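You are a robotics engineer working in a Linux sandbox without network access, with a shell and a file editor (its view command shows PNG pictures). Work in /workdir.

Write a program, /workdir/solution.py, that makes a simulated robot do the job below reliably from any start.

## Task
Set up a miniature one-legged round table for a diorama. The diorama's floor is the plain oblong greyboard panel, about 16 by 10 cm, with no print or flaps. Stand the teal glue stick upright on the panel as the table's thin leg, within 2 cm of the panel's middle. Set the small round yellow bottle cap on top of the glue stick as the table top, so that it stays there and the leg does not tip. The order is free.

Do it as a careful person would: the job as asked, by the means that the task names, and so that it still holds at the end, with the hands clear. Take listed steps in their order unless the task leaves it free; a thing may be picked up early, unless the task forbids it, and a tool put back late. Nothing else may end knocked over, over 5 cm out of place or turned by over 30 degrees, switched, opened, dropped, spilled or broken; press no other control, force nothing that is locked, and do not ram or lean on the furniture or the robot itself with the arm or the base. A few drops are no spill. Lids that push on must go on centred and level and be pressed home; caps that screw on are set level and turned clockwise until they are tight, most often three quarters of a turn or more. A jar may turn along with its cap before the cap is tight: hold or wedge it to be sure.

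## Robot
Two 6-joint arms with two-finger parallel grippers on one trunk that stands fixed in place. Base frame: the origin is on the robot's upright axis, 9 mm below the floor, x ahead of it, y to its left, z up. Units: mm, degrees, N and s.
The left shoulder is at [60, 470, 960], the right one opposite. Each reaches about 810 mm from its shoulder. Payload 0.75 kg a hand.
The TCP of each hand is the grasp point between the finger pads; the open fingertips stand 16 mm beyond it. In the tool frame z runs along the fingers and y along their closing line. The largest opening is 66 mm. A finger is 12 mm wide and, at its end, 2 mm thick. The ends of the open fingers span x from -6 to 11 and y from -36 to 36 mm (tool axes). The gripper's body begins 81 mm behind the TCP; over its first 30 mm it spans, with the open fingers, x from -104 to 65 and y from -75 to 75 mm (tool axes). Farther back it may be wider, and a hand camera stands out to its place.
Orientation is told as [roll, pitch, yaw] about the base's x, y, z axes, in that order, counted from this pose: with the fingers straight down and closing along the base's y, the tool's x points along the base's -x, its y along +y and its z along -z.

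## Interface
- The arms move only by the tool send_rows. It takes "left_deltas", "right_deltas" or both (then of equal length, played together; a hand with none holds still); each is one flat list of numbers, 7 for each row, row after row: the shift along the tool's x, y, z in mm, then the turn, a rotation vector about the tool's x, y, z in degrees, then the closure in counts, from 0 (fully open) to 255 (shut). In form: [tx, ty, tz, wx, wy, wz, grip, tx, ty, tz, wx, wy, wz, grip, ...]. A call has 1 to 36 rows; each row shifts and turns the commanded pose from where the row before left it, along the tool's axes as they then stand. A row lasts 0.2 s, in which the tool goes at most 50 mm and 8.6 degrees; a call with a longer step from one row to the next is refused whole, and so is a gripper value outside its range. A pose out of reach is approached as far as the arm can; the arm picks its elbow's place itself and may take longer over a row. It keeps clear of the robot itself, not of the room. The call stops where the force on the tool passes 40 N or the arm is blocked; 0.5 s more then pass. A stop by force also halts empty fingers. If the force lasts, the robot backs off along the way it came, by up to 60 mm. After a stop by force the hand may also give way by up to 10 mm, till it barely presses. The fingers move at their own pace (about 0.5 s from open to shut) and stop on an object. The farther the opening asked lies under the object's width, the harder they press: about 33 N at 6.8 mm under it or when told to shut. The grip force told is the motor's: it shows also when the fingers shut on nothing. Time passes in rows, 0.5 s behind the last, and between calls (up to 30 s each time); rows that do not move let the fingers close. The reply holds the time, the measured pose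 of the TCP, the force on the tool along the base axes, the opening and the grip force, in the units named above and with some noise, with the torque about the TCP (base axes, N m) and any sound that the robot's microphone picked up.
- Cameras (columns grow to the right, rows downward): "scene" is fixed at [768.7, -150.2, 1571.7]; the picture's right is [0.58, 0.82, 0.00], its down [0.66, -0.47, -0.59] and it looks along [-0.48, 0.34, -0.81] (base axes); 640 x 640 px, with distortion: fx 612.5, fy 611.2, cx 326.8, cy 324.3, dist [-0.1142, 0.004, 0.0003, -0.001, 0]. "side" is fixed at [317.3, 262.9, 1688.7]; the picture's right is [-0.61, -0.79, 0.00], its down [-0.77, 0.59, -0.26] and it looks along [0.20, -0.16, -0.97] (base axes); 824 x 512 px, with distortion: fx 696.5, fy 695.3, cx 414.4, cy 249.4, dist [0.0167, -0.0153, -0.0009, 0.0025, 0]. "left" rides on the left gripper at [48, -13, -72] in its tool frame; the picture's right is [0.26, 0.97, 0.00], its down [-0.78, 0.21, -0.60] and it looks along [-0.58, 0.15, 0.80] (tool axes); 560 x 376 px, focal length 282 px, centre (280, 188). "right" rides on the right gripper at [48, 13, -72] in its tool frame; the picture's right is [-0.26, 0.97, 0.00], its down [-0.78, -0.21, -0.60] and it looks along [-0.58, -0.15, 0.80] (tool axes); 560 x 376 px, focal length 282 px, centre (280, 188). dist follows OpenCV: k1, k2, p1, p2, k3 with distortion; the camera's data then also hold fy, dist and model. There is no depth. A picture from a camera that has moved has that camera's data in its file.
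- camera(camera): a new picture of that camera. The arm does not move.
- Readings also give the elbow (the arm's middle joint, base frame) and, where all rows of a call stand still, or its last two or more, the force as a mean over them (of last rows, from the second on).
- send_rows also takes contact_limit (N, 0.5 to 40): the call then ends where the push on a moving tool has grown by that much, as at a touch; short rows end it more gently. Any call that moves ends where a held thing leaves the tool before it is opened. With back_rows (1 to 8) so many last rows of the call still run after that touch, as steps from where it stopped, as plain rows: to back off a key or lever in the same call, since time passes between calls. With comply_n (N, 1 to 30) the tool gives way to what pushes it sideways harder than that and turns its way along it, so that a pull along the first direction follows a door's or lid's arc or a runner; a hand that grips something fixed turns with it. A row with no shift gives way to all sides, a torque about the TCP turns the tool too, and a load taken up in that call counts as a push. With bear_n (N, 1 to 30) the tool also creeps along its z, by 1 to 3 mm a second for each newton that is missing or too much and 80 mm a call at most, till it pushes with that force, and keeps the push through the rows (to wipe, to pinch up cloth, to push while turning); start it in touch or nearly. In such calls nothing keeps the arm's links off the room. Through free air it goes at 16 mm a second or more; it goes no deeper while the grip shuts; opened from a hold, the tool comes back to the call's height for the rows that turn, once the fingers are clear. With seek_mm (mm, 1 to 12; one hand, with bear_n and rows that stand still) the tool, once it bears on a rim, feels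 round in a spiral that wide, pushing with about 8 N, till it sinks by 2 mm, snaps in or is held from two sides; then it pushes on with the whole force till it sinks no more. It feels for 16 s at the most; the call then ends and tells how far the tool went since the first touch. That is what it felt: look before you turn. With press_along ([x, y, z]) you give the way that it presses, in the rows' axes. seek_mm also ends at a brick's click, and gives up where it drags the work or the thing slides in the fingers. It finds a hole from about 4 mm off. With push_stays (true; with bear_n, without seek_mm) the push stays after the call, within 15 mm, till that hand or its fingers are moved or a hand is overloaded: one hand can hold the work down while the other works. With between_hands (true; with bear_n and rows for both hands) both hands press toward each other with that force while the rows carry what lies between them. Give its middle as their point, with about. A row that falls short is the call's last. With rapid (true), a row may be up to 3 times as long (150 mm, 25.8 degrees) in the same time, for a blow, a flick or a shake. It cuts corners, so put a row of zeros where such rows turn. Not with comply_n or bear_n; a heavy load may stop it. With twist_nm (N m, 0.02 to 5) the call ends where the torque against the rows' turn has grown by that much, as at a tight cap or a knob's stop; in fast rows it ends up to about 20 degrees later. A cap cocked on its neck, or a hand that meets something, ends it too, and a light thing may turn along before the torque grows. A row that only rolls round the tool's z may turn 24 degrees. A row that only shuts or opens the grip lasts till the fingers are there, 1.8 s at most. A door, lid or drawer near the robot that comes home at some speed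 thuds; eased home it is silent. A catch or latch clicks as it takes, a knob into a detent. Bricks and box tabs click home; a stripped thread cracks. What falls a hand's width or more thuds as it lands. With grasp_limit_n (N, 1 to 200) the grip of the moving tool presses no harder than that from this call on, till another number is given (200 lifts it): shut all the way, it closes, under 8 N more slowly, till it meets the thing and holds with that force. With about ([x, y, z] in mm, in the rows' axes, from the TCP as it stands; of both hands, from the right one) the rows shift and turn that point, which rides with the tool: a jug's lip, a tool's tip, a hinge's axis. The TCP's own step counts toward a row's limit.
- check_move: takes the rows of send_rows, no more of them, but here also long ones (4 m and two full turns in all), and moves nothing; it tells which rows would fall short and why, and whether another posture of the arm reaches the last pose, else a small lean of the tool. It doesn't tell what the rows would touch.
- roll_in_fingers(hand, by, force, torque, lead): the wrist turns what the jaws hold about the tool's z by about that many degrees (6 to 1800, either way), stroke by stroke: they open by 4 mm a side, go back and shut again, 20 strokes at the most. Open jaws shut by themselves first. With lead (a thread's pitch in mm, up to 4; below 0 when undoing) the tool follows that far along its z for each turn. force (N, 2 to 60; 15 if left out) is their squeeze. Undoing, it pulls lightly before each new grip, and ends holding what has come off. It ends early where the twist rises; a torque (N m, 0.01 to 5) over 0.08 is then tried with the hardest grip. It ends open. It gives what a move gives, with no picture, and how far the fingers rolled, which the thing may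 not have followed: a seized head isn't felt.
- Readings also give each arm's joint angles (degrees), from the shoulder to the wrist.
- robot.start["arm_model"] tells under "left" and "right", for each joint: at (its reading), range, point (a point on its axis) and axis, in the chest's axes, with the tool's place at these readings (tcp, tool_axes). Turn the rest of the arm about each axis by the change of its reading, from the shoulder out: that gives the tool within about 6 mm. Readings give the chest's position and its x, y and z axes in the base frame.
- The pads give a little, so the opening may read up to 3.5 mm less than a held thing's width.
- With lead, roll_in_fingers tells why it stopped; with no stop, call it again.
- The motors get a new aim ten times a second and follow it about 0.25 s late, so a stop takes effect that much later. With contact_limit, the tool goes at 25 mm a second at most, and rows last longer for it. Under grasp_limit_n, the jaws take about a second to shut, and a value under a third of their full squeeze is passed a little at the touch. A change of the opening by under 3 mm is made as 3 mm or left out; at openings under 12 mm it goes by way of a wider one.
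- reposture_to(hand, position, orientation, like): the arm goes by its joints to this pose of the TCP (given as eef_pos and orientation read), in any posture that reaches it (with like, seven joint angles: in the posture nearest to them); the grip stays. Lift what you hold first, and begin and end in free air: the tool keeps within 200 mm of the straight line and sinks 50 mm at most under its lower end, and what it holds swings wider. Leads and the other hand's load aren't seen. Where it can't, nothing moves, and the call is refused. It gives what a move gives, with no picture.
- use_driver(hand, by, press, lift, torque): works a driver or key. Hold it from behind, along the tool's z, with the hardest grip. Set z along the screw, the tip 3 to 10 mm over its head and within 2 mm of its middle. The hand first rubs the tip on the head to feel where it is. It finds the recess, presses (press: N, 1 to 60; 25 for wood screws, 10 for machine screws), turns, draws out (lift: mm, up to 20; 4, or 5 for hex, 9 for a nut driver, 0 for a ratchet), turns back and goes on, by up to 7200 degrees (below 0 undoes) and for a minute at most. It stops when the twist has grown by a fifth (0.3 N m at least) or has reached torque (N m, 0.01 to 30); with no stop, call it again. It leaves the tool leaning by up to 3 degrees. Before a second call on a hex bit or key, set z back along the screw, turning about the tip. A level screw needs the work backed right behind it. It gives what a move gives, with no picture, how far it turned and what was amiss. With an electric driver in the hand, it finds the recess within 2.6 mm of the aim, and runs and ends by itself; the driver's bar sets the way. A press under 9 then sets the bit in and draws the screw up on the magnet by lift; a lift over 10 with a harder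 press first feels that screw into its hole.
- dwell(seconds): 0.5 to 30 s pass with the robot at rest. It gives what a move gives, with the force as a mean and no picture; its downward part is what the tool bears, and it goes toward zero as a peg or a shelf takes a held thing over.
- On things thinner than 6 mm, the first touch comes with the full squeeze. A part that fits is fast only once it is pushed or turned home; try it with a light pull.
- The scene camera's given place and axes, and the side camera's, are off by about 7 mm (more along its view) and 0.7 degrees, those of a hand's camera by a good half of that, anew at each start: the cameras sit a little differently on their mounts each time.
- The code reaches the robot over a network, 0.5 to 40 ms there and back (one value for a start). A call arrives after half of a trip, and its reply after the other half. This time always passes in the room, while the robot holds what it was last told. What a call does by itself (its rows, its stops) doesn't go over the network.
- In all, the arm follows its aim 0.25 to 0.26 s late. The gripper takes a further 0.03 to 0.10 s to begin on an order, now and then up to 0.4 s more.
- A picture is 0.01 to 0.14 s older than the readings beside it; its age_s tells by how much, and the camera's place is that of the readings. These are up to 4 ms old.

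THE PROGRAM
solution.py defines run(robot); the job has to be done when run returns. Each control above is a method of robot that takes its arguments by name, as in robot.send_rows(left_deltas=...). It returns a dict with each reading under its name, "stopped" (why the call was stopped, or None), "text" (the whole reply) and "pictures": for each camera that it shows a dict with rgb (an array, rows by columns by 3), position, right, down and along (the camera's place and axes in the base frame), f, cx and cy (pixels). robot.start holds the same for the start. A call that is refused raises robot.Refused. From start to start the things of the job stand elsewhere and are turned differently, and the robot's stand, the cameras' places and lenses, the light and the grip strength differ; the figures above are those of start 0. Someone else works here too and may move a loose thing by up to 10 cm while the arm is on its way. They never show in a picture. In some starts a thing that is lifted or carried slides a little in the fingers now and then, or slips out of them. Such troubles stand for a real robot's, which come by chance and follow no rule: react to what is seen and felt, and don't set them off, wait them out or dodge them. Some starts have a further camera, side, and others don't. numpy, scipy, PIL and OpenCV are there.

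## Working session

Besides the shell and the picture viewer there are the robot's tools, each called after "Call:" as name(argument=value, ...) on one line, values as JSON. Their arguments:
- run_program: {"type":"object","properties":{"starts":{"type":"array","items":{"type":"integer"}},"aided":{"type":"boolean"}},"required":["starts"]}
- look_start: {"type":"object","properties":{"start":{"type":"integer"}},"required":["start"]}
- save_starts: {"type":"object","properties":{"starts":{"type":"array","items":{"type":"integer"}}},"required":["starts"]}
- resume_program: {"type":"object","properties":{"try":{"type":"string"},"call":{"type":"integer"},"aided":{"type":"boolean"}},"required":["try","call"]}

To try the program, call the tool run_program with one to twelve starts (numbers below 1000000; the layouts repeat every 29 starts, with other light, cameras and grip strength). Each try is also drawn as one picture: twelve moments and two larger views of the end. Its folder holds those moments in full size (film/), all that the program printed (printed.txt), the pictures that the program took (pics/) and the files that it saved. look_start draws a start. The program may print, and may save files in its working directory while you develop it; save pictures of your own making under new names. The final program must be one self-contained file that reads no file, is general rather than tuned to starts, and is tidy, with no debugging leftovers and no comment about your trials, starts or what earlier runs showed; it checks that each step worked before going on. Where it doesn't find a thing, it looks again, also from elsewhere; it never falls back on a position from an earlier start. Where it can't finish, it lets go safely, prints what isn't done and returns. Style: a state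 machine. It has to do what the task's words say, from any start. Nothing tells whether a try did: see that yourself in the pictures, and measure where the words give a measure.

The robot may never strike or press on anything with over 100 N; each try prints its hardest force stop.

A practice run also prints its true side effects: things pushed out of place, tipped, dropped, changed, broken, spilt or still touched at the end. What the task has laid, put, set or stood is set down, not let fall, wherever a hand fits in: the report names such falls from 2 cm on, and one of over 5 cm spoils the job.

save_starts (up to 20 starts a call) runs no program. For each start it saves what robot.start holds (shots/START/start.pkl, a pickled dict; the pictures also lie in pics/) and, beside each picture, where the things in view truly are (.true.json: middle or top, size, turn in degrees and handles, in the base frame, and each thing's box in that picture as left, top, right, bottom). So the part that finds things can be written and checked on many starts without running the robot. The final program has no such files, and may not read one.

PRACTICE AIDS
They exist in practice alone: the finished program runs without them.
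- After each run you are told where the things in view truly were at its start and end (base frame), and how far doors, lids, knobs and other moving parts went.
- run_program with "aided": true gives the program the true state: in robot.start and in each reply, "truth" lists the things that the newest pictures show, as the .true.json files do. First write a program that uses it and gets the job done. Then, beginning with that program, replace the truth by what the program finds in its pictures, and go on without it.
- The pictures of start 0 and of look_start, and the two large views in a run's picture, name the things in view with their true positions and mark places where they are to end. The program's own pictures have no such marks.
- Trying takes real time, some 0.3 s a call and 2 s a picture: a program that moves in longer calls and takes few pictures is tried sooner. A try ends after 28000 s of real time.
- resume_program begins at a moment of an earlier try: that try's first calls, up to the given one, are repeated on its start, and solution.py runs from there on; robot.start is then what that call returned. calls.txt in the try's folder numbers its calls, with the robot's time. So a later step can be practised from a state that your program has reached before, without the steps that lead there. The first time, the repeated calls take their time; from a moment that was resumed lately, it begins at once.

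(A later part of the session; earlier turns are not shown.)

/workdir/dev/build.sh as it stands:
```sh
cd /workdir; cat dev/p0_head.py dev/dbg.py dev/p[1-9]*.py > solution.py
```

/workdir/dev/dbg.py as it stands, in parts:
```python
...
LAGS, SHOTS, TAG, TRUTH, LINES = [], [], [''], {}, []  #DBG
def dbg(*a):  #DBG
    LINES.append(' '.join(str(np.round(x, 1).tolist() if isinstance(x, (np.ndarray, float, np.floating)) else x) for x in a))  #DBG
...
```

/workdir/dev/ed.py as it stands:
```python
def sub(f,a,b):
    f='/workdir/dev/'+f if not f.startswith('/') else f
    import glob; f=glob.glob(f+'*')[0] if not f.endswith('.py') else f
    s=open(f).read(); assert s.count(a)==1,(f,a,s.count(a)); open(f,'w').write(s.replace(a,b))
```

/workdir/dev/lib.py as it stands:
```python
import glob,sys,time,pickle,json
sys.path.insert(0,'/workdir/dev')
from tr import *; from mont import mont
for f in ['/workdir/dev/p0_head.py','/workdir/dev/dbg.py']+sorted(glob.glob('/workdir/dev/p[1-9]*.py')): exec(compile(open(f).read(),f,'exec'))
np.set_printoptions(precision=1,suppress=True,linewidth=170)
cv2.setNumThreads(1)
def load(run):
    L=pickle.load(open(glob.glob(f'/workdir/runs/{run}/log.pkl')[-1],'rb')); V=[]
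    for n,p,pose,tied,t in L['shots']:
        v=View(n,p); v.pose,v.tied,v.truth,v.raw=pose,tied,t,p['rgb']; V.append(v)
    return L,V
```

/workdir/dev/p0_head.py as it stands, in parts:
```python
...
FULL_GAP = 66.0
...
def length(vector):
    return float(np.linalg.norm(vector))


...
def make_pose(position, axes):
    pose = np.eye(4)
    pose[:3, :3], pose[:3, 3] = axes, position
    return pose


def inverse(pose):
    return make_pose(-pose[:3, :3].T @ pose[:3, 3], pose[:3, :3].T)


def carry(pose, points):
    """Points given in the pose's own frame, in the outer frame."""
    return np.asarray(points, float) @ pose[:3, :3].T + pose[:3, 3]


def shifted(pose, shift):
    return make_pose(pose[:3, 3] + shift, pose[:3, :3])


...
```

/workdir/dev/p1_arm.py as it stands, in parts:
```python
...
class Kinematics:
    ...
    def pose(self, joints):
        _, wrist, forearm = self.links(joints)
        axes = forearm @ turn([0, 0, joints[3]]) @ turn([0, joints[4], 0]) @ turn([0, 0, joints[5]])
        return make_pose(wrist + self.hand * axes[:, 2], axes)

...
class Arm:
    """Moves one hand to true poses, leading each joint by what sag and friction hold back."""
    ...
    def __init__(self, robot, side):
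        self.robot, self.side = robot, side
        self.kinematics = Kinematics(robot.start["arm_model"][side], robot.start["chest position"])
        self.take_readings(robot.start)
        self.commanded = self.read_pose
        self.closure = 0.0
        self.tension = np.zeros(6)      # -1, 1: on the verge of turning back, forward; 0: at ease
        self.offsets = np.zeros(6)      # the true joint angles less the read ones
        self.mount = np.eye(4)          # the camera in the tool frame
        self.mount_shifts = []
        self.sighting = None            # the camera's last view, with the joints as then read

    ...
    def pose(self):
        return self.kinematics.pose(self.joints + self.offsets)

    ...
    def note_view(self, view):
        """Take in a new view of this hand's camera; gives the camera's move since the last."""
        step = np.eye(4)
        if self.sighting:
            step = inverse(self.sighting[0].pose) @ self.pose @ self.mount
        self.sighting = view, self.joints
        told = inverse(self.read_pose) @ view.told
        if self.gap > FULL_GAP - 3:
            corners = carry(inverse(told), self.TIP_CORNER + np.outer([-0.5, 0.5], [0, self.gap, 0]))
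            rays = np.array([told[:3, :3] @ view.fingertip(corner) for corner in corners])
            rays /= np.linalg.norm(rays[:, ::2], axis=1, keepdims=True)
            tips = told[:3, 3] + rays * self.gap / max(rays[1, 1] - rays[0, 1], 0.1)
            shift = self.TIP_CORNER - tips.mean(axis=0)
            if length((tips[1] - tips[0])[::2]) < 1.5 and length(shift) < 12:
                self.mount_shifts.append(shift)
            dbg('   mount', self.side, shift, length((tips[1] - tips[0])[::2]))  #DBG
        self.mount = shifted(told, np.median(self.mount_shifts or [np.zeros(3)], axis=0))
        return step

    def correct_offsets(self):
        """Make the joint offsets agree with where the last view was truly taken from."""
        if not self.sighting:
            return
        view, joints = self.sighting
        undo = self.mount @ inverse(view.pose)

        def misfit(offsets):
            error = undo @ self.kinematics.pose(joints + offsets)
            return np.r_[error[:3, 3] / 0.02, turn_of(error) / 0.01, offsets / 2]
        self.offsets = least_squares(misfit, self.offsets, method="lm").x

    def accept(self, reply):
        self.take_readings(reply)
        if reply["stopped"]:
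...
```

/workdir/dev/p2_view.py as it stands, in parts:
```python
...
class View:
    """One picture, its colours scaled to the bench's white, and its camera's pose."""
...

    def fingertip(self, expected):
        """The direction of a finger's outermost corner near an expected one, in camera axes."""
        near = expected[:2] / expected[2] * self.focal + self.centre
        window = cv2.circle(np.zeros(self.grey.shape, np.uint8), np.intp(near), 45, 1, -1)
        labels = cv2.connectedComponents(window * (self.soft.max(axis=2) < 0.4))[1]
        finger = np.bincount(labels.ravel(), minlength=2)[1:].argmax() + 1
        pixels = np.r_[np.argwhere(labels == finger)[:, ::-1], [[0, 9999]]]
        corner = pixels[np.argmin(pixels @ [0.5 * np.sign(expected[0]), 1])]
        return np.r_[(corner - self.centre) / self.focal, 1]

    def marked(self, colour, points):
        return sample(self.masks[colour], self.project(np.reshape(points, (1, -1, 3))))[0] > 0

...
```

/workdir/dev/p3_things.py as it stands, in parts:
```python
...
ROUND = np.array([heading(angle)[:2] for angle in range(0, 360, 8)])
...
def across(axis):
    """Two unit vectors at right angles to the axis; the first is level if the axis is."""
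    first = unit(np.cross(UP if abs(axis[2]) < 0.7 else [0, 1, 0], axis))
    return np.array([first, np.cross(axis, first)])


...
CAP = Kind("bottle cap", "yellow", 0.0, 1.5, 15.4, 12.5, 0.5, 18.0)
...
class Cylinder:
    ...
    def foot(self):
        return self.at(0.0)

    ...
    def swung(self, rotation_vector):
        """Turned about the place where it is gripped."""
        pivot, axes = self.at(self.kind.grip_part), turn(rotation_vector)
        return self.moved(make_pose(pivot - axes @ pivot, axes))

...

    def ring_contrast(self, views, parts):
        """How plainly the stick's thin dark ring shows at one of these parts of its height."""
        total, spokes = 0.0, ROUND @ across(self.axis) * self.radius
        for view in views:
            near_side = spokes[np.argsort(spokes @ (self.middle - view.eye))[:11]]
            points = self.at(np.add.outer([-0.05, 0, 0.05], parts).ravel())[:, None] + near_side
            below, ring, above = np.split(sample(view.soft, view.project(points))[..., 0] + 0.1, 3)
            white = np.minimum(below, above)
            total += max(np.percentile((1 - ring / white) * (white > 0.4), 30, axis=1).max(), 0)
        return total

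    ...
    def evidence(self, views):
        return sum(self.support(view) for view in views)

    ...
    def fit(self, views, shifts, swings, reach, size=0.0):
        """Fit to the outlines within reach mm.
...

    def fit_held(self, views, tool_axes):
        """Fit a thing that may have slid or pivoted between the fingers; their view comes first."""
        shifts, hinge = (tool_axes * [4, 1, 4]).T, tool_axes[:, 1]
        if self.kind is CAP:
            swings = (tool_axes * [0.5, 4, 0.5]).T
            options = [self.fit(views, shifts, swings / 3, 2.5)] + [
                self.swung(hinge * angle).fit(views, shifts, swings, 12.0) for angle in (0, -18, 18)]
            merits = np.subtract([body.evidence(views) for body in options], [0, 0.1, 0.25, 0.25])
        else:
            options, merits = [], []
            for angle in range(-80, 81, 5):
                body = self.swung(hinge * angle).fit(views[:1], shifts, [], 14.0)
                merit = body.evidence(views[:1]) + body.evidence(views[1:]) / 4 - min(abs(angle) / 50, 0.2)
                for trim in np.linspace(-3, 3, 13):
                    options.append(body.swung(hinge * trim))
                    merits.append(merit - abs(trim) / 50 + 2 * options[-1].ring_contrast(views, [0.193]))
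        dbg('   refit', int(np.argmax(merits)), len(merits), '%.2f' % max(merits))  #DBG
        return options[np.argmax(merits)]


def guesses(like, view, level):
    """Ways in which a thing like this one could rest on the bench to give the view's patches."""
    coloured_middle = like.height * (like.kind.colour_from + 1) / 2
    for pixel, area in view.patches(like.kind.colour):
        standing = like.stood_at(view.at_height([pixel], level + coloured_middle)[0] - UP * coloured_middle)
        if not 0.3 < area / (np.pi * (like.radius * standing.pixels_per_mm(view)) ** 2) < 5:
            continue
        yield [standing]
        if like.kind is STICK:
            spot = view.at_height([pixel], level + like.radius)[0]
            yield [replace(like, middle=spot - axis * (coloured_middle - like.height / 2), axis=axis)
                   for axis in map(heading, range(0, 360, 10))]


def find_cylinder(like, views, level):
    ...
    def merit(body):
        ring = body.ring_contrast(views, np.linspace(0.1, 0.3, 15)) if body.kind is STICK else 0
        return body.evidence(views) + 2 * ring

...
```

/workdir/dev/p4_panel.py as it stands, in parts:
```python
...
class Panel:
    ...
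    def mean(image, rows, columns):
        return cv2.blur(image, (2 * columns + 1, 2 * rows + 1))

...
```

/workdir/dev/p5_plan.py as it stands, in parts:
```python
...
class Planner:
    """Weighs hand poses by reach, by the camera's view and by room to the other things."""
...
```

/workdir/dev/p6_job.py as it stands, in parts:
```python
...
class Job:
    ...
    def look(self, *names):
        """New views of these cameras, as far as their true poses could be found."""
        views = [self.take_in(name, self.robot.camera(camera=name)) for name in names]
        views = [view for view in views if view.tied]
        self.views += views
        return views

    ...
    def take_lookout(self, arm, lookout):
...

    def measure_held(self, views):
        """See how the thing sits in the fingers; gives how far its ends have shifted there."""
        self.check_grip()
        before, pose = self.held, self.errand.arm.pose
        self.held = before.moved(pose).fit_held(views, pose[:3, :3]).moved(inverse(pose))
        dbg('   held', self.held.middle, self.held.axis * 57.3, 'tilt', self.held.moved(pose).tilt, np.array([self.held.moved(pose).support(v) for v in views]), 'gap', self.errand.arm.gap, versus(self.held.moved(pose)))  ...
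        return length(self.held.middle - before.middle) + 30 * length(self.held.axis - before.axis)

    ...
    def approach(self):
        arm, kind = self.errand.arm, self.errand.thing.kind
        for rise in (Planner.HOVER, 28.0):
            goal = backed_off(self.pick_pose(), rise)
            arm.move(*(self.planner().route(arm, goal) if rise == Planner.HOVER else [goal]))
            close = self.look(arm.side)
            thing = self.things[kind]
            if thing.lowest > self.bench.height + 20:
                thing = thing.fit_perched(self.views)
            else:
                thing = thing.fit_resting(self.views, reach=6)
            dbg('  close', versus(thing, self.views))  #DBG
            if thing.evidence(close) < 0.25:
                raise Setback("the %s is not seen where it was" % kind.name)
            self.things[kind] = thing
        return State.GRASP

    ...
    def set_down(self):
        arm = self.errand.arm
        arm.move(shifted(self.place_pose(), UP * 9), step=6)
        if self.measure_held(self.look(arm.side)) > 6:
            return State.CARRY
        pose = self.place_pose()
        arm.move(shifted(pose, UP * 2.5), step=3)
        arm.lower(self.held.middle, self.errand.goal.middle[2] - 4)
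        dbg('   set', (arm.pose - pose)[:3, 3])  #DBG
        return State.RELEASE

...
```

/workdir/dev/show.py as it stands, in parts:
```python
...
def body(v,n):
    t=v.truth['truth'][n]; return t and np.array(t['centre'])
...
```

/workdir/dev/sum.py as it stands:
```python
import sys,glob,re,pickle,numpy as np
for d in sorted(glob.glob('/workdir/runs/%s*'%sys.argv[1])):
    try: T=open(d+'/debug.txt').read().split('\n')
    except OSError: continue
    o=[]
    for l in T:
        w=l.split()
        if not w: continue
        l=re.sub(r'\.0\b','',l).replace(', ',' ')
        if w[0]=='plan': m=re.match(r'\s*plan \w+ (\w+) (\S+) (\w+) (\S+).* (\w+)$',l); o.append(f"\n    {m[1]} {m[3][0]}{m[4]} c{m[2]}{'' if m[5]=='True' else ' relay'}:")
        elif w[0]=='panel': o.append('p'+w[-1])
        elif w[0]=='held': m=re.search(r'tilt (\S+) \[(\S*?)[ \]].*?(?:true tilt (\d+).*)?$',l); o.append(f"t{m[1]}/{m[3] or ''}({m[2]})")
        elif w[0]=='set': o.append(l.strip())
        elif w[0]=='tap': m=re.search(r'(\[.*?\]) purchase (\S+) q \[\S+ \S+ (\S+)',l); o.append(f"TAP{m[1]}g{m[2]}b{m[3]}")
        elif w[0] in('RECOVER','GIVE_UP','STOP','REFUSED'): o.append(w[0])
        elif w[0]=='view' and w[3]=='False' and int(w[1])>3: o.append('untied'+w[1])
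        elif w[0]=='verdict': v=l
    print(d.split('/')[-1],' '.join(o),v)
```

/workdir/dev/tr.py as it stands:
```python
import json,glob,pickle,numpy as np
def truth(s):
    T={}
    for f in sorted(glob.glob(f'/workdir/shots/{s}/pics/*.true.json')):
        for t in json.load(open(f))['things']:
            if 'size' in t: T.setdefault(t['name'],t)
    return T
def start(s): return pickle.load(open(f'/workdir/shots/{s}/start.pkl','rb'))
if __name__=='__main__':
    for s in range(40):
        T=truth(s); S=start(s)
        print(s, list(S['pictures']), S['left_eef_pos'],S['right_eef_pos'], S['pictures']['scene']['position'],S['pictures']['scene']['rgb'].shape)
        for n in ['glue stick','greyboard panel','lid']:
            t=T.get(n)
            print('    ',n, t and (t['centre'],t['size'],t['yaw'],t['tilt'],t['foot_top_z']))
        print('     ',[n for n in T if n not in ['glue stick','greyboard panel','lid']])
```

View /workdir/v/a.png

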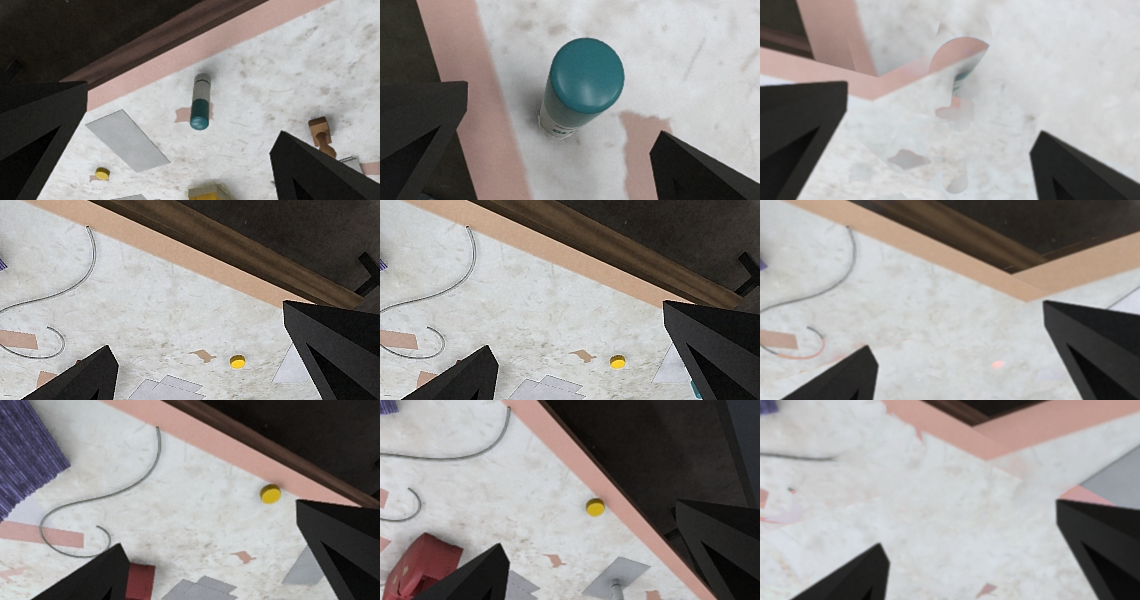

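```bash
cd /workdir/dev; export OMP_NUM_THREADS=1; python - <<'E'
from ed import sub
s=open('p2_view.py').read(); a=s.index('    def fingertip'); b=s.index('    def marked'); open('p2_view.py','w').write(s[:a]+s[b:])
s=open('p1_arm.py').read(); a=s.index('        told = inverse(self.read_pose) @ view.told'); b=s.index('    def correct_offsets')
s=s[:a]+'''        told = inverse(self.read_pose) @ view.told
        if self.gap > FULL_GAP - 1:
            self.backdrop = np.maximum(self.backdrop, view.soft.max(axis=2))
            self.find_mount(view, told)
        self.mount = shifted(told, self.mount_shift)
        return step

    def find_mount(self, view, told):
        """Reckon the camera's true place on the hand from where it shows the open fingertips."""
        rays = []
        for side in (-0.5, 0.5):
            corner = carry(inverse(told), self.TIP_CORNER + [0, side * self.gap, 0])
            near = np.intp(corner[:2] / corner[2] * view.focal + view.centre)
            window = cv2.circle(np.zeros(view.grey.shape, np.uint8), near, 60, 1, -1)
            labels = cv2.connectedComponents(window * (self.backdrop < 0.5))[1]
            finger = np.bincount(labels[near[1]:].ravel(), minlength=2)[1:].argmax() + 1
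            pixels = np.r_[np.argwhere(labels == finger)[:, ::-1], [[0, 9999]]]
            pixel = pixels[np.argmin(pixels @ [side, 1])]
            rays.append(told[:3, :3] @ np.r_[(pixel - view.centre) / view.focal, 1])
        rays = np.array([ray / length(ray[::2]) for ray in rays])
        tips = told[:3, 3] + rays * self.gap / max(rays[1, 1] - rays[0, 1], 0.1)
        shift = self.TIP_CORNER - tips.mean(axis=0)
        if length((tips[1] - tips[0])[::2]) < 1.6 and length(shift) < 20:
            self.mount_shift = shift
        dbg('   mount', self.side, shift, length((tips[1] - tips[0])[::2]))  #DBG

'''+s[b:]
open('p1_arm.py','w').write(s)
sub('p1','''        self.mount_shifts = []
''','''        self.mount_shift = np.zeros(3)  # its true place less the told one
        self.backdrop = 0.0             # each pixel at its brightest, so only the fingers are dark
''')
E
cat > mnt.py <<'E'
from lib import *
for d in sorted(glob.glob('/workdir/runs/01[069]*/log.pkl')+glob.glob('/workdir/runs/02*/log.pkl')):
    L=pickle.load(open(d,'rb')); o=d[-10:-8]
    for side,sg in (('left',1),('right',-1)):
        ax=Rotation.from_matrix(np.array([[.26*sg,.97,0],[-.78,.21*sg,-.6],[-.58,.15*sg,.8]]).T).as_matrix(); told=make_pose([48,-13*sg,-72],ax)
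        a=Arm.__new__(Arm); a.side=side; a.backdrop=0; a.mount_shift=np.zeros(3); R=[]
        for s in L['shots']:
            if s[0]==side and s[4]['gap']>65:
                v=View(side,s[1]); a.gap=s[4]['gap']; a.backdrop=np.maximum(a.backdrop,v.soft.max(axis=2)); m=a.mount_shift; a.find_mount(v,told); R.append(None if m is a.mount_shift else a.mount_shift)
        o+=f"  {a.mount_shift} "+''.join('x' if r is None else str(min(int(length(r-a.mount_shift)),9)) for r in R)
    print(o)
E
python mnt.py
```

```text
58  [0.7 0.2 4. ] 0000000000  [-0.4  0.   3.7] 1100000000
59  [-4.3  2.7  0.2] 000000000000000  [-6.7 -3.5  2.8] 00000000000
60  [3.5 5.4 2.9] xxxxxxxxx000000000  [-4.  -0.1  6. ] 0000000000000000000
61  [-2.2  1.4  4.1] x0000000000  [ 0.6 -3.2  0.1] 00000000
58  [0.8 0.2 3.9] 0000000  [0.2 0.7 2.5] 00000
59  [-4.3  2.8  0.2] 000000000000000000000  [-6.7 -3.5  2.8] 00000000000000000000
60  [0. 0. 0.] xxxxx  [-4.1 -0.1  6.3] 0000000
68  [-0.2  4.8 -1.3] 00000000000000000  [ 1.4 -1.6 -2. ] 00000000000000
69  [-1.5  3.6  1.6] 00  [0. 0. 0.] xx
70  [-0.2 -0.4 -2. ] 00001100  [-0.2  4.4  5.5] 0000000
71  [-0.2  0.2  4.8] 00000000  [ 6.9 -1.7 -3.1] 0000000
72  [ 5.1  4.6 -3.6] 00000000  [ 4.3 -1.8 -3.2] 00000000
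73  [-2.5  1.1 -0.4] 70000000  [-4.4 -1.8 -0.1] x00000000
69  [-1.1  3.2  0.8] 000000000000000  [ 0.5  2.6 -8.3] xxxxxx000
74  [-0.6  0.4  3.2] 000000000000000000  [-2.9  1.7 -0.5] 0011111111111111100
76  [-0.4  0.  -3.6] x00000000  [ 1.5 -0.4 -3.3] 00011000
77  [ 0.   2.3 -1.7] 00000000  [1.5 2.4 0. ] 0111000
78  [-5.   2.3  4.3] 111111100000000000  [-7.5 -3.7  9.8] 0000000000000000000000000
79  [ 4.8 -0.3 -1.4] 000000000  [ 4.9 -0.2 -0.5] 00000000
80  [ 1.6  1.5 -4.6] 00000000  [ 8.7 -5.9 -5.3] 1000000
```

```bash
cd /workdir/dev; export OMP_NUM_THREADS=1
python - <<'E'
from lib import *
class R: pass
M=[]
for s in range(40):
    r=R(); r.start=start(s)
    for side in('left','right'):
        a=Arm(r,side); a.note_view(View(side,r.start['pictures'][side]))
        if a.mount_shift.any(): M.append([*a.mount_shift,float(LINES[-1].split()[-1])])
M=np.array(M); print(len(M),np.median(M,0),M.mean(0),M.std(0),np.sort(M[:,3])[-8:])
ims=[]
for run,side in (('016_start60','left'),('020_start69','right')):
    L,V=load(run); W=[v for v in V if v.name==side and v.truth['gap']>63]
    im=np.max([w.soft for w in W[:5]],axis=0); im[im.max(2)<.5]+=[.3,0,0]
    ims.append(np.uint8((im[20:220,90:470,::-1]*200).clip(0,255)))
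cv2.imwrite('/workdir/v/a.png',np.hstack(ims))
E
```

```text
65 [-0.1  0.6 -0.4  0.4] [-0.   0.4 -0.   0.4] [3.1 2.7 3.8 0.3] [0.8 0.8 0.9 0.9 1.  1.  1.  1.2]
```

View /workdir/v/a.png

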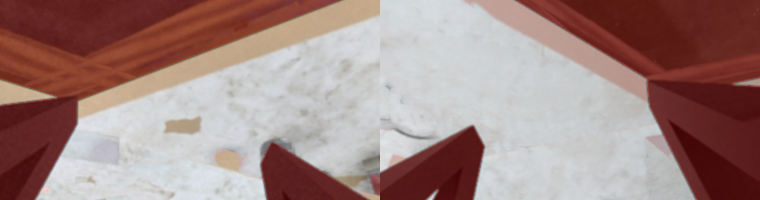

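```bash
cd /workdir/dev; python - <<'E'
from ed import sub
s=open('p3_things.py').read(); a=s.index('    def fit_held'); b=s.index('def guesses')
s=s[:a]+'''    def fit_held(self, views, tool_axes, bumped):
        """Fit a thing that may have slid in the fingers, or pivoted if it was bumped.

        The view of the holding hand comes first and counts most.
        """
        shifts, hinge = (tool_axes * [4, 1, 4]).T, tool_axes[:, 1]
        swings = (tool_axes * [0.2, 1.3, 0.2]).T if self.kind is CAP else []
        options = [(self.fit(views, shifts, swings, 2.5), 0.0), (self.fit(views, shifts, swings, 14.0), 0.08)]
        if bumped:
            options += [(self.swung(hinge * angle).fit(views, shifts, 5 * hinge, 12.0), 0.22)
                        for angle in (-18, 18)]
        merits = [body.evidence(views[:1]) + body.evidence(views[1:]) / 4 - doubt for body, doubt in options]
        dbg('   refit', np.array(merits) * 10)  #DBG
        return options[np.argmax(merits)][0]


'''+s[b:]
open('p3_things.py','w').write(s)
sub('p3','''    def ring_contrast(self, views, parts):
        """How plainly the stick's thin dark ring shows at one of these parts of its height."""
        total, spokes = 0.0, ROUND @ across(self.axis) * self.radius
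''','''    def ring_contrast(self, views):
        """How plainly the thin dark ring shows near the stick's foot."""
        total, spokes = 0.0, ROUND @ across(self.axis) * self.radius
        parts = np.linspace(0.1, 0.3, 15)
''')
sub('p3','body.ring_contrast(views, np.linspace(0.1, 0.3, 15))','body.ring_contrast(views)')
sub('p6','def measure_held(self, views):','def measure_held(self, views, bumped=False):')
sub('p6','fit_held(views, pose[:3, :3])','fit_held(views, pose[:3, :3], bumped)')
sub('p6','''        self.measure_held(self.look(arm.side))
        cap =''','''        self.measure_held(self.look(arm.side), bumped=True)
        cap =''')
sub('p6','''gives how far its ends have shifted there''','''gives how far it has slid there''')
sub('p6',''' + 30 * length(self.held.axis - before.axis)''','')
sub('p6','''        for rise in (Planner.HOVER, 28.0):
''','''        if not arm.mount_shift.any():       # the fingertips have yet to be seen against the bench
            self.take_lookout(arm, self.LOOKOUTS[-1])
            self.look(arm.side)
        for rise in (Planner.HOVER, 28.0):
''')
E
sh build.sh; sed -i "s/elif w\[0\]=='set'/elif w[0]=='gripped': o.append('G'+w[1])\n        elif w[0]=='set'/" sum.py
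```

```text
(no output)
```

Call:
run_program(starts=[84,86,95,107,81,83], aided=true)

```text
start 84: the program ran to its end; ended at 70 s after 32 calls; force stops 0; side effects: none; picture: runs/021_start84/film.png
truly, at the start (base frame, mm): glue stick middle [470.0, 190.0, 807.0], turned -100.0 degrees; greyboard panel middle [450.0, 68.0, 796.0], turned 80.0 degrees; lid middle [490.0, -199.0, 801.0], turned 89.0 degrees; blank wall middle [616.0, -82.0, 796.0], turned to 0.0 degrees (shut 0.0, open 90.0); grey cord middle [541.0, -362.0, 797.0]; blank wall middle [674.0, -156.0, 796.0], turned to 0.0 degrees (shut 0.0, open 90.0); lot stamp middle [559.0, 250.0, 832.0], turned 179.0 degrees; greyboard blank middle [682.0, -91.0, 796.0], turned 83.0 degrees; blank wall middle [690.0, -25.0, 796.0], turned to 0.0 degrees (shut 0.0, open 90.0); water bottle middle [545.0, 392.0, 901.0], turned 117.0 degrees
truly, at the end (base frame, mm): glue stick middle [470.0, 190.0, 807.0], turned -100.0 degrees; greyboard panel middle [450.0, 68.0, 796.0], turned 80.0 degrees; lid middle [490.0, -199.0, 801.0], turned 89.0 degrees; lot stamp middle [559.0, 250.0, 832.0], turned 179.0 degrees; water bottle middle [545.0, 392.0, 901.0], turned 117.0 degrees; grey cord middle [541.0, -362.0, 797.0]; blank wall middle [616.0, -82.0, 796.0], turned to 0.0 degrees (shut 0.0, open 90.0); tape roll middle [714.0, 120.0, 867.0], turned to 0.0 degrees (shut 0.0, open 360.0); blank wall middle [674.0, -156.0, 796.0], turned to 0.0 degrees (shut 0.0, open 90.0); tape dispenser middle [709.0, -267.0, 842.0], turned 5.0 degrees; greyboard blank middle [682.0, -91.0, 796.0], turned 83.0 degrees; blank wall middle [657.0, 351.0, 797.0], turned to 0.0 degrees (shut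 0.0, open 90.0); blank wall middle [656.0, 351.0, 796.0], turned to 0.0 degrees (shut 0.0, open 90.0); blank wall middle [658.0, 356.0, 799.0], turned to 0.0 degrees (shut 0.0, open 90.0); blank wall middle [659.0, 357.0, 800.0], turned to 0.0 degrees (shut 0.0, open 90.0); tape dispenser middle [746.0, 118.0, 842.0], turned -3.0 degrees
truly, parts that move: blank wall turns from 0 (shut) to 90 (open) degrees: 0 at the start, 0 to 0 on the way, 0 at the end; blank wall turns from 0 (shut) to 90 (open) degrees: 0 at the start, 0 to 0 on the way, 0 at the end; blank wall turns from 0 (shut) to 90 (open) degrees: 0 at the start, 0 to 0 on the way, 0 at the end; blank wall turns from 0 (shut) to 90 (open) degrees: 0 at the start, 0 to 0 on the way, 0 at the end; tape roll turns from 0 (shut) to 360 (open) degrees: 0 at the start, 0 to 0 on the way, 0 at the end; blank wall turns from 0 (shut) to 90 (open) degrees: 0 at the start, 0 to 0 on the way, 0 at the end; blank wall turns from 0 (shut) to 90 (open) degrees: 0 at the start, 0 to 0 on the way, 0 at the end; blank wall turns from 0 (shut) to 90 (open) degrees: 0 at the start, 0 to 0 on the way, 0 at the end
Not done: the table is not set up: the panel, the stick and the cap were not all found.

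start 86: the program ran to its end; ended at 176 s after 137 calls; force stops 0; side effects: none; picture: runs/021_start86/film.png
truly, at the start (base frame, mm): glue stick middle [556.0, 43.0, 821.0], turned 141.0 degrees; greyboard panel middle [411.0, -26.0, 810.0], turned 50.0 degrees; lid middle [510.0, -237.0, 816.0], turned 85.0 degrees; water bottle middle [615.0, 441.0, 916.0], turned -122.0 degrees; grey cord middle [545.0, -409.0, 811.0]; blank wall middle [644.0, -131.0, 810.0], turned to 0.0 degrees (shut 0.0, open 90.0); blank wall middle [696.0, -208.0, 810.0], turned to 0.0 degrees (shut 0.0, open 90.0); greyboard blank middle [709.0, -143.0, 810.0], turned 79.0 degrees; tape dispenser middle [725.0, -321.0, 856.0], turned 1.0 degrees; blank wall middle [721.0, -78.0, 810.0], turned to 0.0 degrees (shut 0.0, open 90.0)
truly, at the end (base frame, mm): glue stick middle [556.0, 43.0, 821.0], turned 141.0 degrees; greyboard panel middle [411.0, -26.0, 810.0], turned 50.0 degrees; lid middle [510.0, -237.0, 816.0], turned 85.0 degrees; water bottle middle [615.0, 441.0, 916.0], turned -122.0 degrees; grey cord middle [545.0, -409.0, 811.0]; long lilac cover middle [498.0, -674.0, 988.0], turned 127.0 degrees; long lilac cover middle [495.0, -665.0, 961.0], turned 127.0 degrees; long lilac cover middle [494.0, -670.0, 968.0], turned 128.0 degrees; long lilac cover middle [496.0, -670.0, 971.0], turned 127.0 degrees; long lilac cover middle [499.0, -674.0, 983.0], turned 128.0 degrees; long lilac cover middle [498.0, -673.0, 978.0], turned 128.0 degrees; long lilac cover middle [495.0, -664.0, 954.0], turned 128.0 degrees; long lilac cover middle [495.0, -665.0, 956.0], turned 128.0 degrees; long lilac cover middle [499.0, -676.0, 985.0], turned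 127.0 degrees; long lilac cover middle [501.0, -677.0, 990.0], turned 128.0 degrees; long lilac cover middle [494.0, -660.0, 944.0], turned 127.0 degrees
truly, parts that move: blank wall turns from 0 (shut) to 90 (open) degrees: 0 at the start, 0 to 0 on the way, 0 at the end; blank wall turns from 0 (shut) to 90 (open) degrees: 0 at the start, 0 to 0 on the way, 0 at the end; blank wall turns from 0 (shut) to 90 (open) degrees: 0 at the start, 0 to 0 on the way, 0 at the end; blank wall turns from 0 (shut) to 90 (open) degrees: 0 at the start, 0 to 0 on the way, 0 at the end
Setback in DECIDE: no arm can move the glue stick
Setback in DECIDE: no arm can move the glue stick
Setback in DECIDE: no arm can move the glue stick
Setback in DECIDE: no arm can move the glue stick
Setback in DECIDE: no arm can move the glue stick
Setback in DECIDE: no arm can move the glue stick
Setback in DECIDE: no arm can move the glue stick
Setback in DECIDE: no arm can move the glue stick
Setback in DECIDE: no arm can move the glue stick
Setback in DECIDE: no arm can move the glue stick
Setback in DECIDE: no arm can move the glue stick
Setback in DECIDE: no arm can move the glue stick
Setback in DECIDE: no arm can move the glue stick
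Not done: the stick does not stand at the panel's middle with the cap on it.

start 95: the program ran to its end; ended at 570 s after 372 calls; force stops 0; side effects: none; picture: runs/021_start95/film.png
truly, at the start (base frame, mm): glue stick middle [503.0, 80.0, 817.0], turned 119.0 degrees; greyboard panel middle [447.0, -178.0, 807.0], turned -155.0 degrees; lid middle [473.0, -326.0, 812.0], turned 83.0 degrees; lot stamp middle [584.0, 114.0, 843.0], turned 173.0 degrees; grey cord middle [523.0, -449.0, 808.0]; long lilac cover middle [457.0, -688.0, 985.0], turned 126.0 degrees; long lilac cover middle [454.0, -678.0, 958.0], turned 126.0 degrees; long lilac cover middle [457.0, -687.0, 980.0], turned 126.0 degrees; long lilac cover middle [455.0, -683.0, 968.0], turned 126.0 degrees; long lilac cover middle [456.0, -686.0, 975.0], turned 126.0 degrees; long lilac cover middle [453.0, -683.0, 965.0], turned 126.0 degrees; long lilac cover middle [458.0, -684.0, 970.0], turned 126.0 degrees; long lilac cover middle [459.0, -690.0, 987.0], turned 126.0 degrees; long lilac cover middle [458.0, -689.0, 982.0], turned 125.0 degrees; long lilac cover middle [454.0, -677.0, 951.0], turned 126.0 degrees; long lilac cover middle [454.0, -678.0, 953.0], turned 126.0 degrees
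truly, at the end (base frame, mm): glue stick middle [383.0, -119.0, 852.0], turned 16.0 degrees; greyboard panel middle [447.0, -178.0, 807.0], turned -155.0 degrees; lid middle [473.0, -326.0, 812.0], turned 83.0 degrees; water bottle middle [505.0, 291.0, 912.0], turned 49.0 degrees
truly, parts that move: tape roll turns from 0 (shut) to 360 (open) degrees: 0 at the start, 0 to 0 on the way, 0 at the end; blank wall turns from 0 (shut) to 90 (open) degrees: 0 at the start, 0 to 0 on the way, 0 at the end; blank wall turns from 0 (shut) to 90 (open) degrees: 0 at the start, 0 to 0 on the way, 0 at the end; blank wall turns from 0 (shut) to 90 (open) degrees: 0 at the start, 0 to 0 on the way, 0 at the end; blank wall turns from 0 (shut) to 90 (open) degrees: 0 at the start, 0 to 0 on the way, 0 at the end; blank wall turns from 0 (shut) to 90 (open) degrees: 0 at the start, 0 to 0 on the way, 0 at the end; blank wall turns from 0 (shut) to 90 (open) degrees: 0 at the start, 0 to 0 on the way, 0 at the end; blank wall turns from 0 (shut) to 90 (open) degrees: 0 at the start, 0 to 0 on the way, 0 at the end
Setback in APPROACH: the glue stick is not seen where it was
Setback in APPROACH: the glue stick is not seen where it was
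Setback in APPROACH: the glue stick is not seen where it was
Setback in DECIDE: the way is out of the right arm's reach
Setback in SURVEY: the way is out of the right arm's reach
Setback in SURVEY: the way is out of the right arm's reach
Setback in SURVEY: the way is out of the right arm's reach
Setback in SURVEY: the way is out of the right arm's reach
Setback in SURVEY: the way is out of the right arm's reach
Setback in SURVEY: the way is out of the right arm's reach
Setback in SURVEY: the way is out of the right arm's reach
Setback in SURVEY: the way is out of the right arm's reach
Setback in SURVEY: the way is out of the right arm's reach
Not done: the stick does not stand at the panel's middle with the cap on it.

start 107: the program ran to its end; ended at 313 s after 212 calls; force stops 0; side effects: none; picture: runs/021_start107/film.png
truly, at the start (base frame, mm): glue stick middle [467.0, 250.0, 815.0], turned 85.0 degrees; greyboard panel middle [495.0, 76.0, 805.0], turned 113.0 degrees; lid middle [449.0, -144.0, 810.0], turned 95.0 degrees; lot stamp middle [469.0, 310.0, 841.0], turned -175.0 degrees; tape roll middle [691.0, 150.0, 876.0], turned to 0.0 degrees (shut 0.0, open 360.0); blank wall middle [616.0, -62.0, 804.0], turned to 0.0 degrees (shut 0.0, open 90.0); blank wall middle [607.0, 373.0, 804.0], turned to 0.0 degrees (shut 0.0, open 90.0); blank wall middle [608.0, 374.0, 806.0], turned to 0.0 degrees (shut 0.0, open 90.0); blank wall middle [609.0, 379.0, 807.0], turned to 0.0 degrees (shut 0.0, open 90.0); blank wall middle [610.0, 380.0, 809.0], turned to 0.0 degrees (shut 0.0, open 90.0); grey cord middle [530.0, -321.0, 806.0]; blank wall middle [687.0, 324.0, 804.0], turned to 0.0 degrees (shut 0.0, open 90.0); blank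 wall middle [687.0, 328.0, 807.0], turned to 0.0 degrees (shut 0.0, open 90.0); water bottle middle [368.0, 589.0, 910.0], turned -27.0 degrees; blank wall middle [689.0, 330.0, 809.0], turned to 0.0 degrees (shut 0.0, open 90.0); blank wall middle [689.0, 326.0, 806.0], turned to 0.0 degrees (shut 0.0, open 90.0)
truly, at the end (base frame, mm): glue stick middle [494.0, 74.0, 857.0], turned 134.0 degrees; greyboard panel middle [495.0, 76.0, 805.0], turned 113.0 degrees; lid middle [494.0, 75.0, 904.0], turned 156.0 degrees; lot stamp middle [469.0, 310.0, 841.0], turned -175.0 degrees; water bottle middle [368.0, 589.0, 910.0], turned -27.0 degrees; grey cord middle [530.0, -321.0, 806.0]; long lilac cover middle [566.0, -622.0, 982.0], turned 137.0 degrees; long lilac cover middle [562.0, -614.0, 956.0], turned 137.0 degrees; long lilac cover middle [561.0, -618.0, 963.0], turned 138.0 degrees; long lilac cover middle [563.0, -618.0, 965.0], turned 137.0 degrees; long lilac cover middle [566.0, -621.0, 977.0], turned 138.0 degrees; long lilac cover middle [565.0, -621.0, 972.0], turned 138.0 degrees; long lilac cover middle [561.0, -612.0, 948.0], turned 137.0 degrees; long lilac cover middle [561.0, -614.0, 951.0], turned 137.0 degrees; long lilac cover middle [559.0, -609.0, 939.0], turned 137.0 degrees; long lilac cover middle [567.0, -623.0, 980.0], turned 137.0 degrees
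truly, parts that move: tape roll turns from 0 (shut) to 360 (open) degrees: 0 at the start, 0 to 0 on the way, 0 at the end; blank wall turns from 0 (shut) to 90 (open) degrees: 0 at the start, 0 to 0 on the way, 0 at the end; blank wall turns from 0 (shut) to 90 (open) degrees: 0 at the start, 0 to 0 on the way, 0 at the end; blank wall turns from 0 (shut) to 90 (open) degrees: 0 at the start, 0 to 0 on the way, 0 at the end; blank wall turns from 0 (shut) to 90 (open) degrees: 0 at the start, 0 to 0 on the way, 0 at the end; blank wall turns from 0 (shut) to 90 (open) degrees: 0 at the start, 0 to 0 on the way, 0 at the end; blank wall turns from 0 (shut) to 90 (open) degrees: 0 at the start, 0 to 0 on the way, 0 at the end; blank wall turns from 0 (shut) to 90 (open) degrees: 0 at the start, 0 to 0 on the way, 0 at the end
Setback in APPROACH: the bottle cap is not seen where it was
Done: the stick stands 2 mm from the panel's middle with the cap on top.

start 81: the program ran to its end; ended at 157 s after 112 calls; force stops 0; side effects: none; picture: runs/021_start81/film.png
truly, at the start (base frame, mm): glue stick middle [353.0, 88.0, 821.0], turned 9.0 degrees; greyboard panel middle [442.0, 7.0, 810.0], turned 88.0 degrees; lid middle [366.0, -138.0, 816.0], turned 93.0 degrees; lot stamp middle [400.0, 315.0, 847.0], turned -177.0 degrees; blank wall middle [620.0, -57.0, 810.0], turned to 0.0 degrees (shut 0.0, open 90.0); grey cord middle [547.0, -364.0, 811.0]; blank wall middle [683.0, -126.0, 810.0], turned to 0.0 degrees (shut 0.0, open 90.0); greyboard blank middle [686.0, -60.0, 810.0], turned 87.0 degrees
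truly, at the end (base frame, mm): glue stick middle [442.0, 8.0, 861.0], turned 90.0 degrees; greyboard panel middle [442.0, 7.0, 810.0], turned 88.0 degrees; lid middle [442.0, 7.0, 908.0], turned -177.0 degrees; lot stamp middle [400.0, 315.0, 847.0], turned -177.0 degrees
truly, parts that move: blank wall turns from 0 (shut) to 90 (open) degrees: 0 at the start, 0 to 0 on the way, 0 at the end; blank wall turns from 0 (shut) to 90 (open) degrees: 0 at the start, 0 to 0 on the way, 0 at the end; blank wall turns from 0 (shut) to 90 (open) degrees: 0 at the start, 0 to 0 on the way, 0 at the end; blank wall turns from 0 (shut) to 90 (open) degrees: 0 at the start, 0 to 0 on the way, 0 at the end; tape roll turns from 0 (shut) to 360 (open) degrees: 0 at the start, 0 to 0 on the way, 0 at the end; blank wall turns from 0 (shut) to 90 (open) degrees: 0 at the start, 0 to 0 on the way, 0 at the end; blank wall turns from 0 (shut) to 90 (open) degrees: 0 at the start, 0 to 0 on the way, 0 at the end; blank wall turns from 0 (shut) to 90 (open) degrees: 0 at the start, 0 to 0 on the way, 0 at the end
Done: the stick stands 1 mm from the panel's middle with the cap on top.

start 83: the program ran to its end; ended at 317 s after 174 calls; force stops 0; side effects: none; picture: runs/021_start83/film.png
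truly, at the start (base frame, mm): glue stick middle [589.0, 19.0, 813.0], turned 74.0 degrees; greyboard panel middle [497.0, -71.0, 802.0], turned 175.0 degrees; lid middle [566.0, -241.0, 807.0], turned 87.0 degrees; water bottle middle [593.0, 512.0, 907.0], turned 42.0 degrees; grey cord middle [646.0, -379.0, 803.0]; long lilac cover middle [558.0, -615.0, 896.0], turned 129.0 degrees; long lilac cover middle [560.0, -623.0, 917.0], turned 129.0 degrees; long lilac cover middle [559.0, -621.0, 910.0], turned 129.0 degrees; long lilac cover middle [562.0, -627.0, 929.0], turned 129.0 degrees; long lilac cover middle [561.0, -625.0, 922.0], turned 128.0 degrees; long lilac cover middle [561.0, -623.0, 915.0], turned 129.0 degrees; long lilac cover middle [563.0, -629.0, 936.0], turned 129.0 degrees; long lilac cover middle [559.0, -615.0, 893.0], turned 129.0 degrees; long lilac cover middle [561.0, -625.0, 919.0], turned 129.0 degrees; long lilac cover middle [557.0, -620.0, 903.0], turned 129.0 degrees; long lilac cover middle [560.0, -622.0, 908.0], turned 129.0 degrees
truly, at the end (base frame, mm): glue stick middle [589.0, 19.0, 813.0], turned 74.0 degrees; greyboard panel middle [497.0, -71.0, 802.0], turned 175.0 degrees; lid middle [566.0, -241.0, 807.0], turned 87.0 degrees; lot stamp middle [652.0, 205.0, 838.0], turned 177.0 degrees; blank wall middle [699.0, -96.0, 802.0], turned to 0.0 degrees (shut 0.0, open 90.0); tape roll middle [805.0, 103.0, 873.0], turned to 0.0 degrees (shut 0.0, open 360.0); blank wall middle [775.0, -41.0, 802.0], turned to 0.0 degrees (shut 0.0, open 90.0); greyboard blank middle [764.0, -106.0, 802.0], turned 81.0 degrees; tape dispenser middle [836.0, 100.0, 848.0], turned -5.0 degrees; blank wall middle [754.0, -171.0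, 802.0], turned to 0.0 degrees (shut 0.0, open 90.0); tape strip end middle [885.0, 95.0, 884.0], turned -5.0 degrees; blank wall middle [830.0, -117.0, 802.0], turned to 0.0 degrees (shut 0.0, open 90.0); tape strip middle [915.0, 93.0, 884.0], turned -5.0 degrees; blank wall middle [754.0, 336.0, 802.0], turned to 0.0 degrees (shut 0.0, open 90.0); blank wall middle [756.0, 336.0, 803.0], turned to 0.0 degrees (shut 0.0, open 90.0); blank wall middle [757.0, 341.0, 805.0], turned to 0.0 degrees (shut 0.0, open 90.0)
truly, parts that move: blank wall turns from 0 (shut) to 90 (open) degrees: 0 at the start, 0 to 0 on the way, 0 at the end; tape roll turns from 0 (shut) to 360 (open) degrees: 0 at the start, 0 to 0 on the way, 0 at the end; blank wall turns from 0 (shut) to 90 (open) degrees: 0 at the start, 0 to 0 on the way, 0 at the end; blank wall turns from 0 (shut) to 90 (open) degrees: 0 at the start, 0 to 0 on the way, 0 at the end; blank wall turns from 0 (shut) to 90 (open) degrees: 0 at the start, 0 to 0 on the way, 0 at the end; blank wall turns from 0 (shut) to 90 (open) degrees: 0 at the start, 0 to 0 on the way, 0 at the end; blank wall turns from 0 (shut) to 90 (open) degrees: 0 at the start, 0 to 0 on the way, 0 at the end; blank wall turns from 0 (shut) to 90 (open) degrees: 0 at the start, 0 to 0 on the way, 0 at the end
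Setback in APPROACH: the glue stick is not seen where it was
Setback in APPROACH: the glue stick is not seen where it was
Setback in APPROACH: the glue stick is not seen where it was
Setback in APPROACH: the glue stick is not seen where it was
Setback in APPROACH: the glue stick is not seen where it was
Setback in APPROACH: the glue stick is not seen where it was
Setback in APPROACH: the glue stick is not seen where it was
Setback in APPROACH: the glue stick is not seen where it was
Setback in APPROACH: the glue stick is not seen where it was
Setback in APPROACH: the glue stick is not seen where it was
Setback in APPROACH: the glue stick is not seen where it was
Setback in APPROACH: the glue stick is not seen where it was
Setback in APPROACH: the glue stick is not seen where it was
Not done: the stick does not stand at the panel's middle with the cap on it.
```

```bash
cd /workdir; python dev/sum.py 021
```

```text
021_start107 p1.56 
    stick l-75 c58 relay: G22.1 t89.8/90(1) t89.8/90(0.9) set [0.8 -0.5 1] p1.92 
    stick l-60 c2.2: G22.4 t1/1(0.6) p1.68 t0.6/1(0.6) t0.7/1(0.5) set [-0.4 -0.3 -0] p1.43 
    stick l22.5 c0.6: G22.1 t0.2/2(0.7) p1.43 t0.2/2(0.7) set [0.3 -0.9 0.4] p1.46 
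    cap r15 c5.4 relay: G30.7 t0.9/0(0.7) t0.5/1(0.7) set [0.1 0.8 0.7] p1.36 
    cap l22.5 c0.9: RECOVER p1.39 
    cap l22.5 c1.1: G30.7 t1/0(0.4) t0.9/1(0.4) TAP[-0.3 0.8 -4.3]g9.5b51 t0.9/2(0.5) p1.28   verdict 1.7 [-0.3 -0.4 -4.1] 2.2
021_start81 p1.09 
    stick r-52.5 c2.5: G23.5 t0.4/0(0.7) p1.00 t0.5/1(0.7) set [-2 0.5 -4.5] p0.81 
    cap r-30 c1.2: G30.5 t1.5/0(0.8) t0.4/1(0.8) TAP[-0.3 -0.1 -7.8]g5b55 t2/1(0.8) p0.88 p0.71   verdict 0.8 [-0.9 -0.9 -7] 2
021_start83 p1.16 
    stick l135 c17.4 relay: RECOVER p1.69 
    stick l135 c18 relay: RECOVER p1.67 
    stick l135 c18.7 relay: RECOVER p1.78 
    stick l135 c19.4 relay: RECOVER p1.56 
    stick l135 c20.1 relay: RECOVER p1.68 
    stick l135 c20.8 relay: RECOVER p1.67 
    stick l135 c21.5 relay: RECOVER p1.72 
    stick l135 c22.2 relay: RECOVER p1.76 
    stick l135 c22.9 relay: RECOVER p1.76 
    stick l135 c23.6 relay: RECOVER p1.71 
    stick l135 c24.3 relay: RECOVER p1.73 
    stick l135 c25 relay: RECOVER p1.66 
    stick l135 c25.7 relay: GIVE_UP   verdict 127.7 [-67.2 -247.7 -5.9] 0
021_start84 p0.88 p0.52 p0.63 p0.77 GIVE_UP   verdict 127.7 [-67.2 -247.7 -5.9] 0
021_start86 p1.33 RECOVER p1.82 RECOVER p1.82 RECOVER p1.85 RECOVER p1.85 RECOVER p1.79 RECOVER p1.84 RECOVER p1.83 RECOVER p1.87 RECOVER p1.82 RECOVER p1.82 RECOVER p1.78 RECOVER p1.78 GIVE_UP   verdict 161.4 [-76.1 -317 -5.9] 0
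021_start95 p1.04 
    stick l-120 c48.7 relay: G21.3 t90/90(0.7) t90.2/90(0.7) set [-0.1 -0.1 0.4] p1.53 
    stick r-52.5 c3.9: G21.6 t0.5/1(0.7) p1.19 t0.7/1(0.7) t0.4/1(0.7) set [-0.4 -0.4 -0.1] p1.18 
    stick r0 c0: G21.9 t0.1/1(0.6) p1.08 t0.1/0(0.5) t0.2/0(0.4) set [-1.8 -0.3 -0.1] p1.06 
    stick r15 c0.2: G21.6 t0.1/1(0.7) p1.22 t0.3/1(0.8) t0.2/0(0.8) set [-0 0.5 0.3] p1.05 
    stick r22.5 c0.6: G21.6 t0.2/0(0.8) p1.22 t0.1/1(0.6) t0/1(0.8) set [-0.4 0.4 0.3] p1.11 
    stick r15 c0.2: G21.6 t0.2/0(0.7) p1.30 t0.3/0(0.7) t0.1/0(0.7) set [-0.9 0.9 0.4] p1.11 
    stick r22.5 c0.6: G21.6 t0.1/1(0.8) p1.23 t0.3/1(0.7) t0.2/1(0.7) set [0.3 0.7 0.3] untied114 p1.29 
    stick r0 c0: untied116 RECOVER untied119 p1.63 
    stick r0 c0: untied121 RECOVER untied124 p1.64 
    stick r0 c0: untied126 RECOVER untied129 p1.73 RECOVER RECOVER RECOVER RECOVER RECOVER RECOVER RECOVER RECOVER RECOVER GIVE_UP   verdict 86.3 [89.5 -204.7 -85] 0
```

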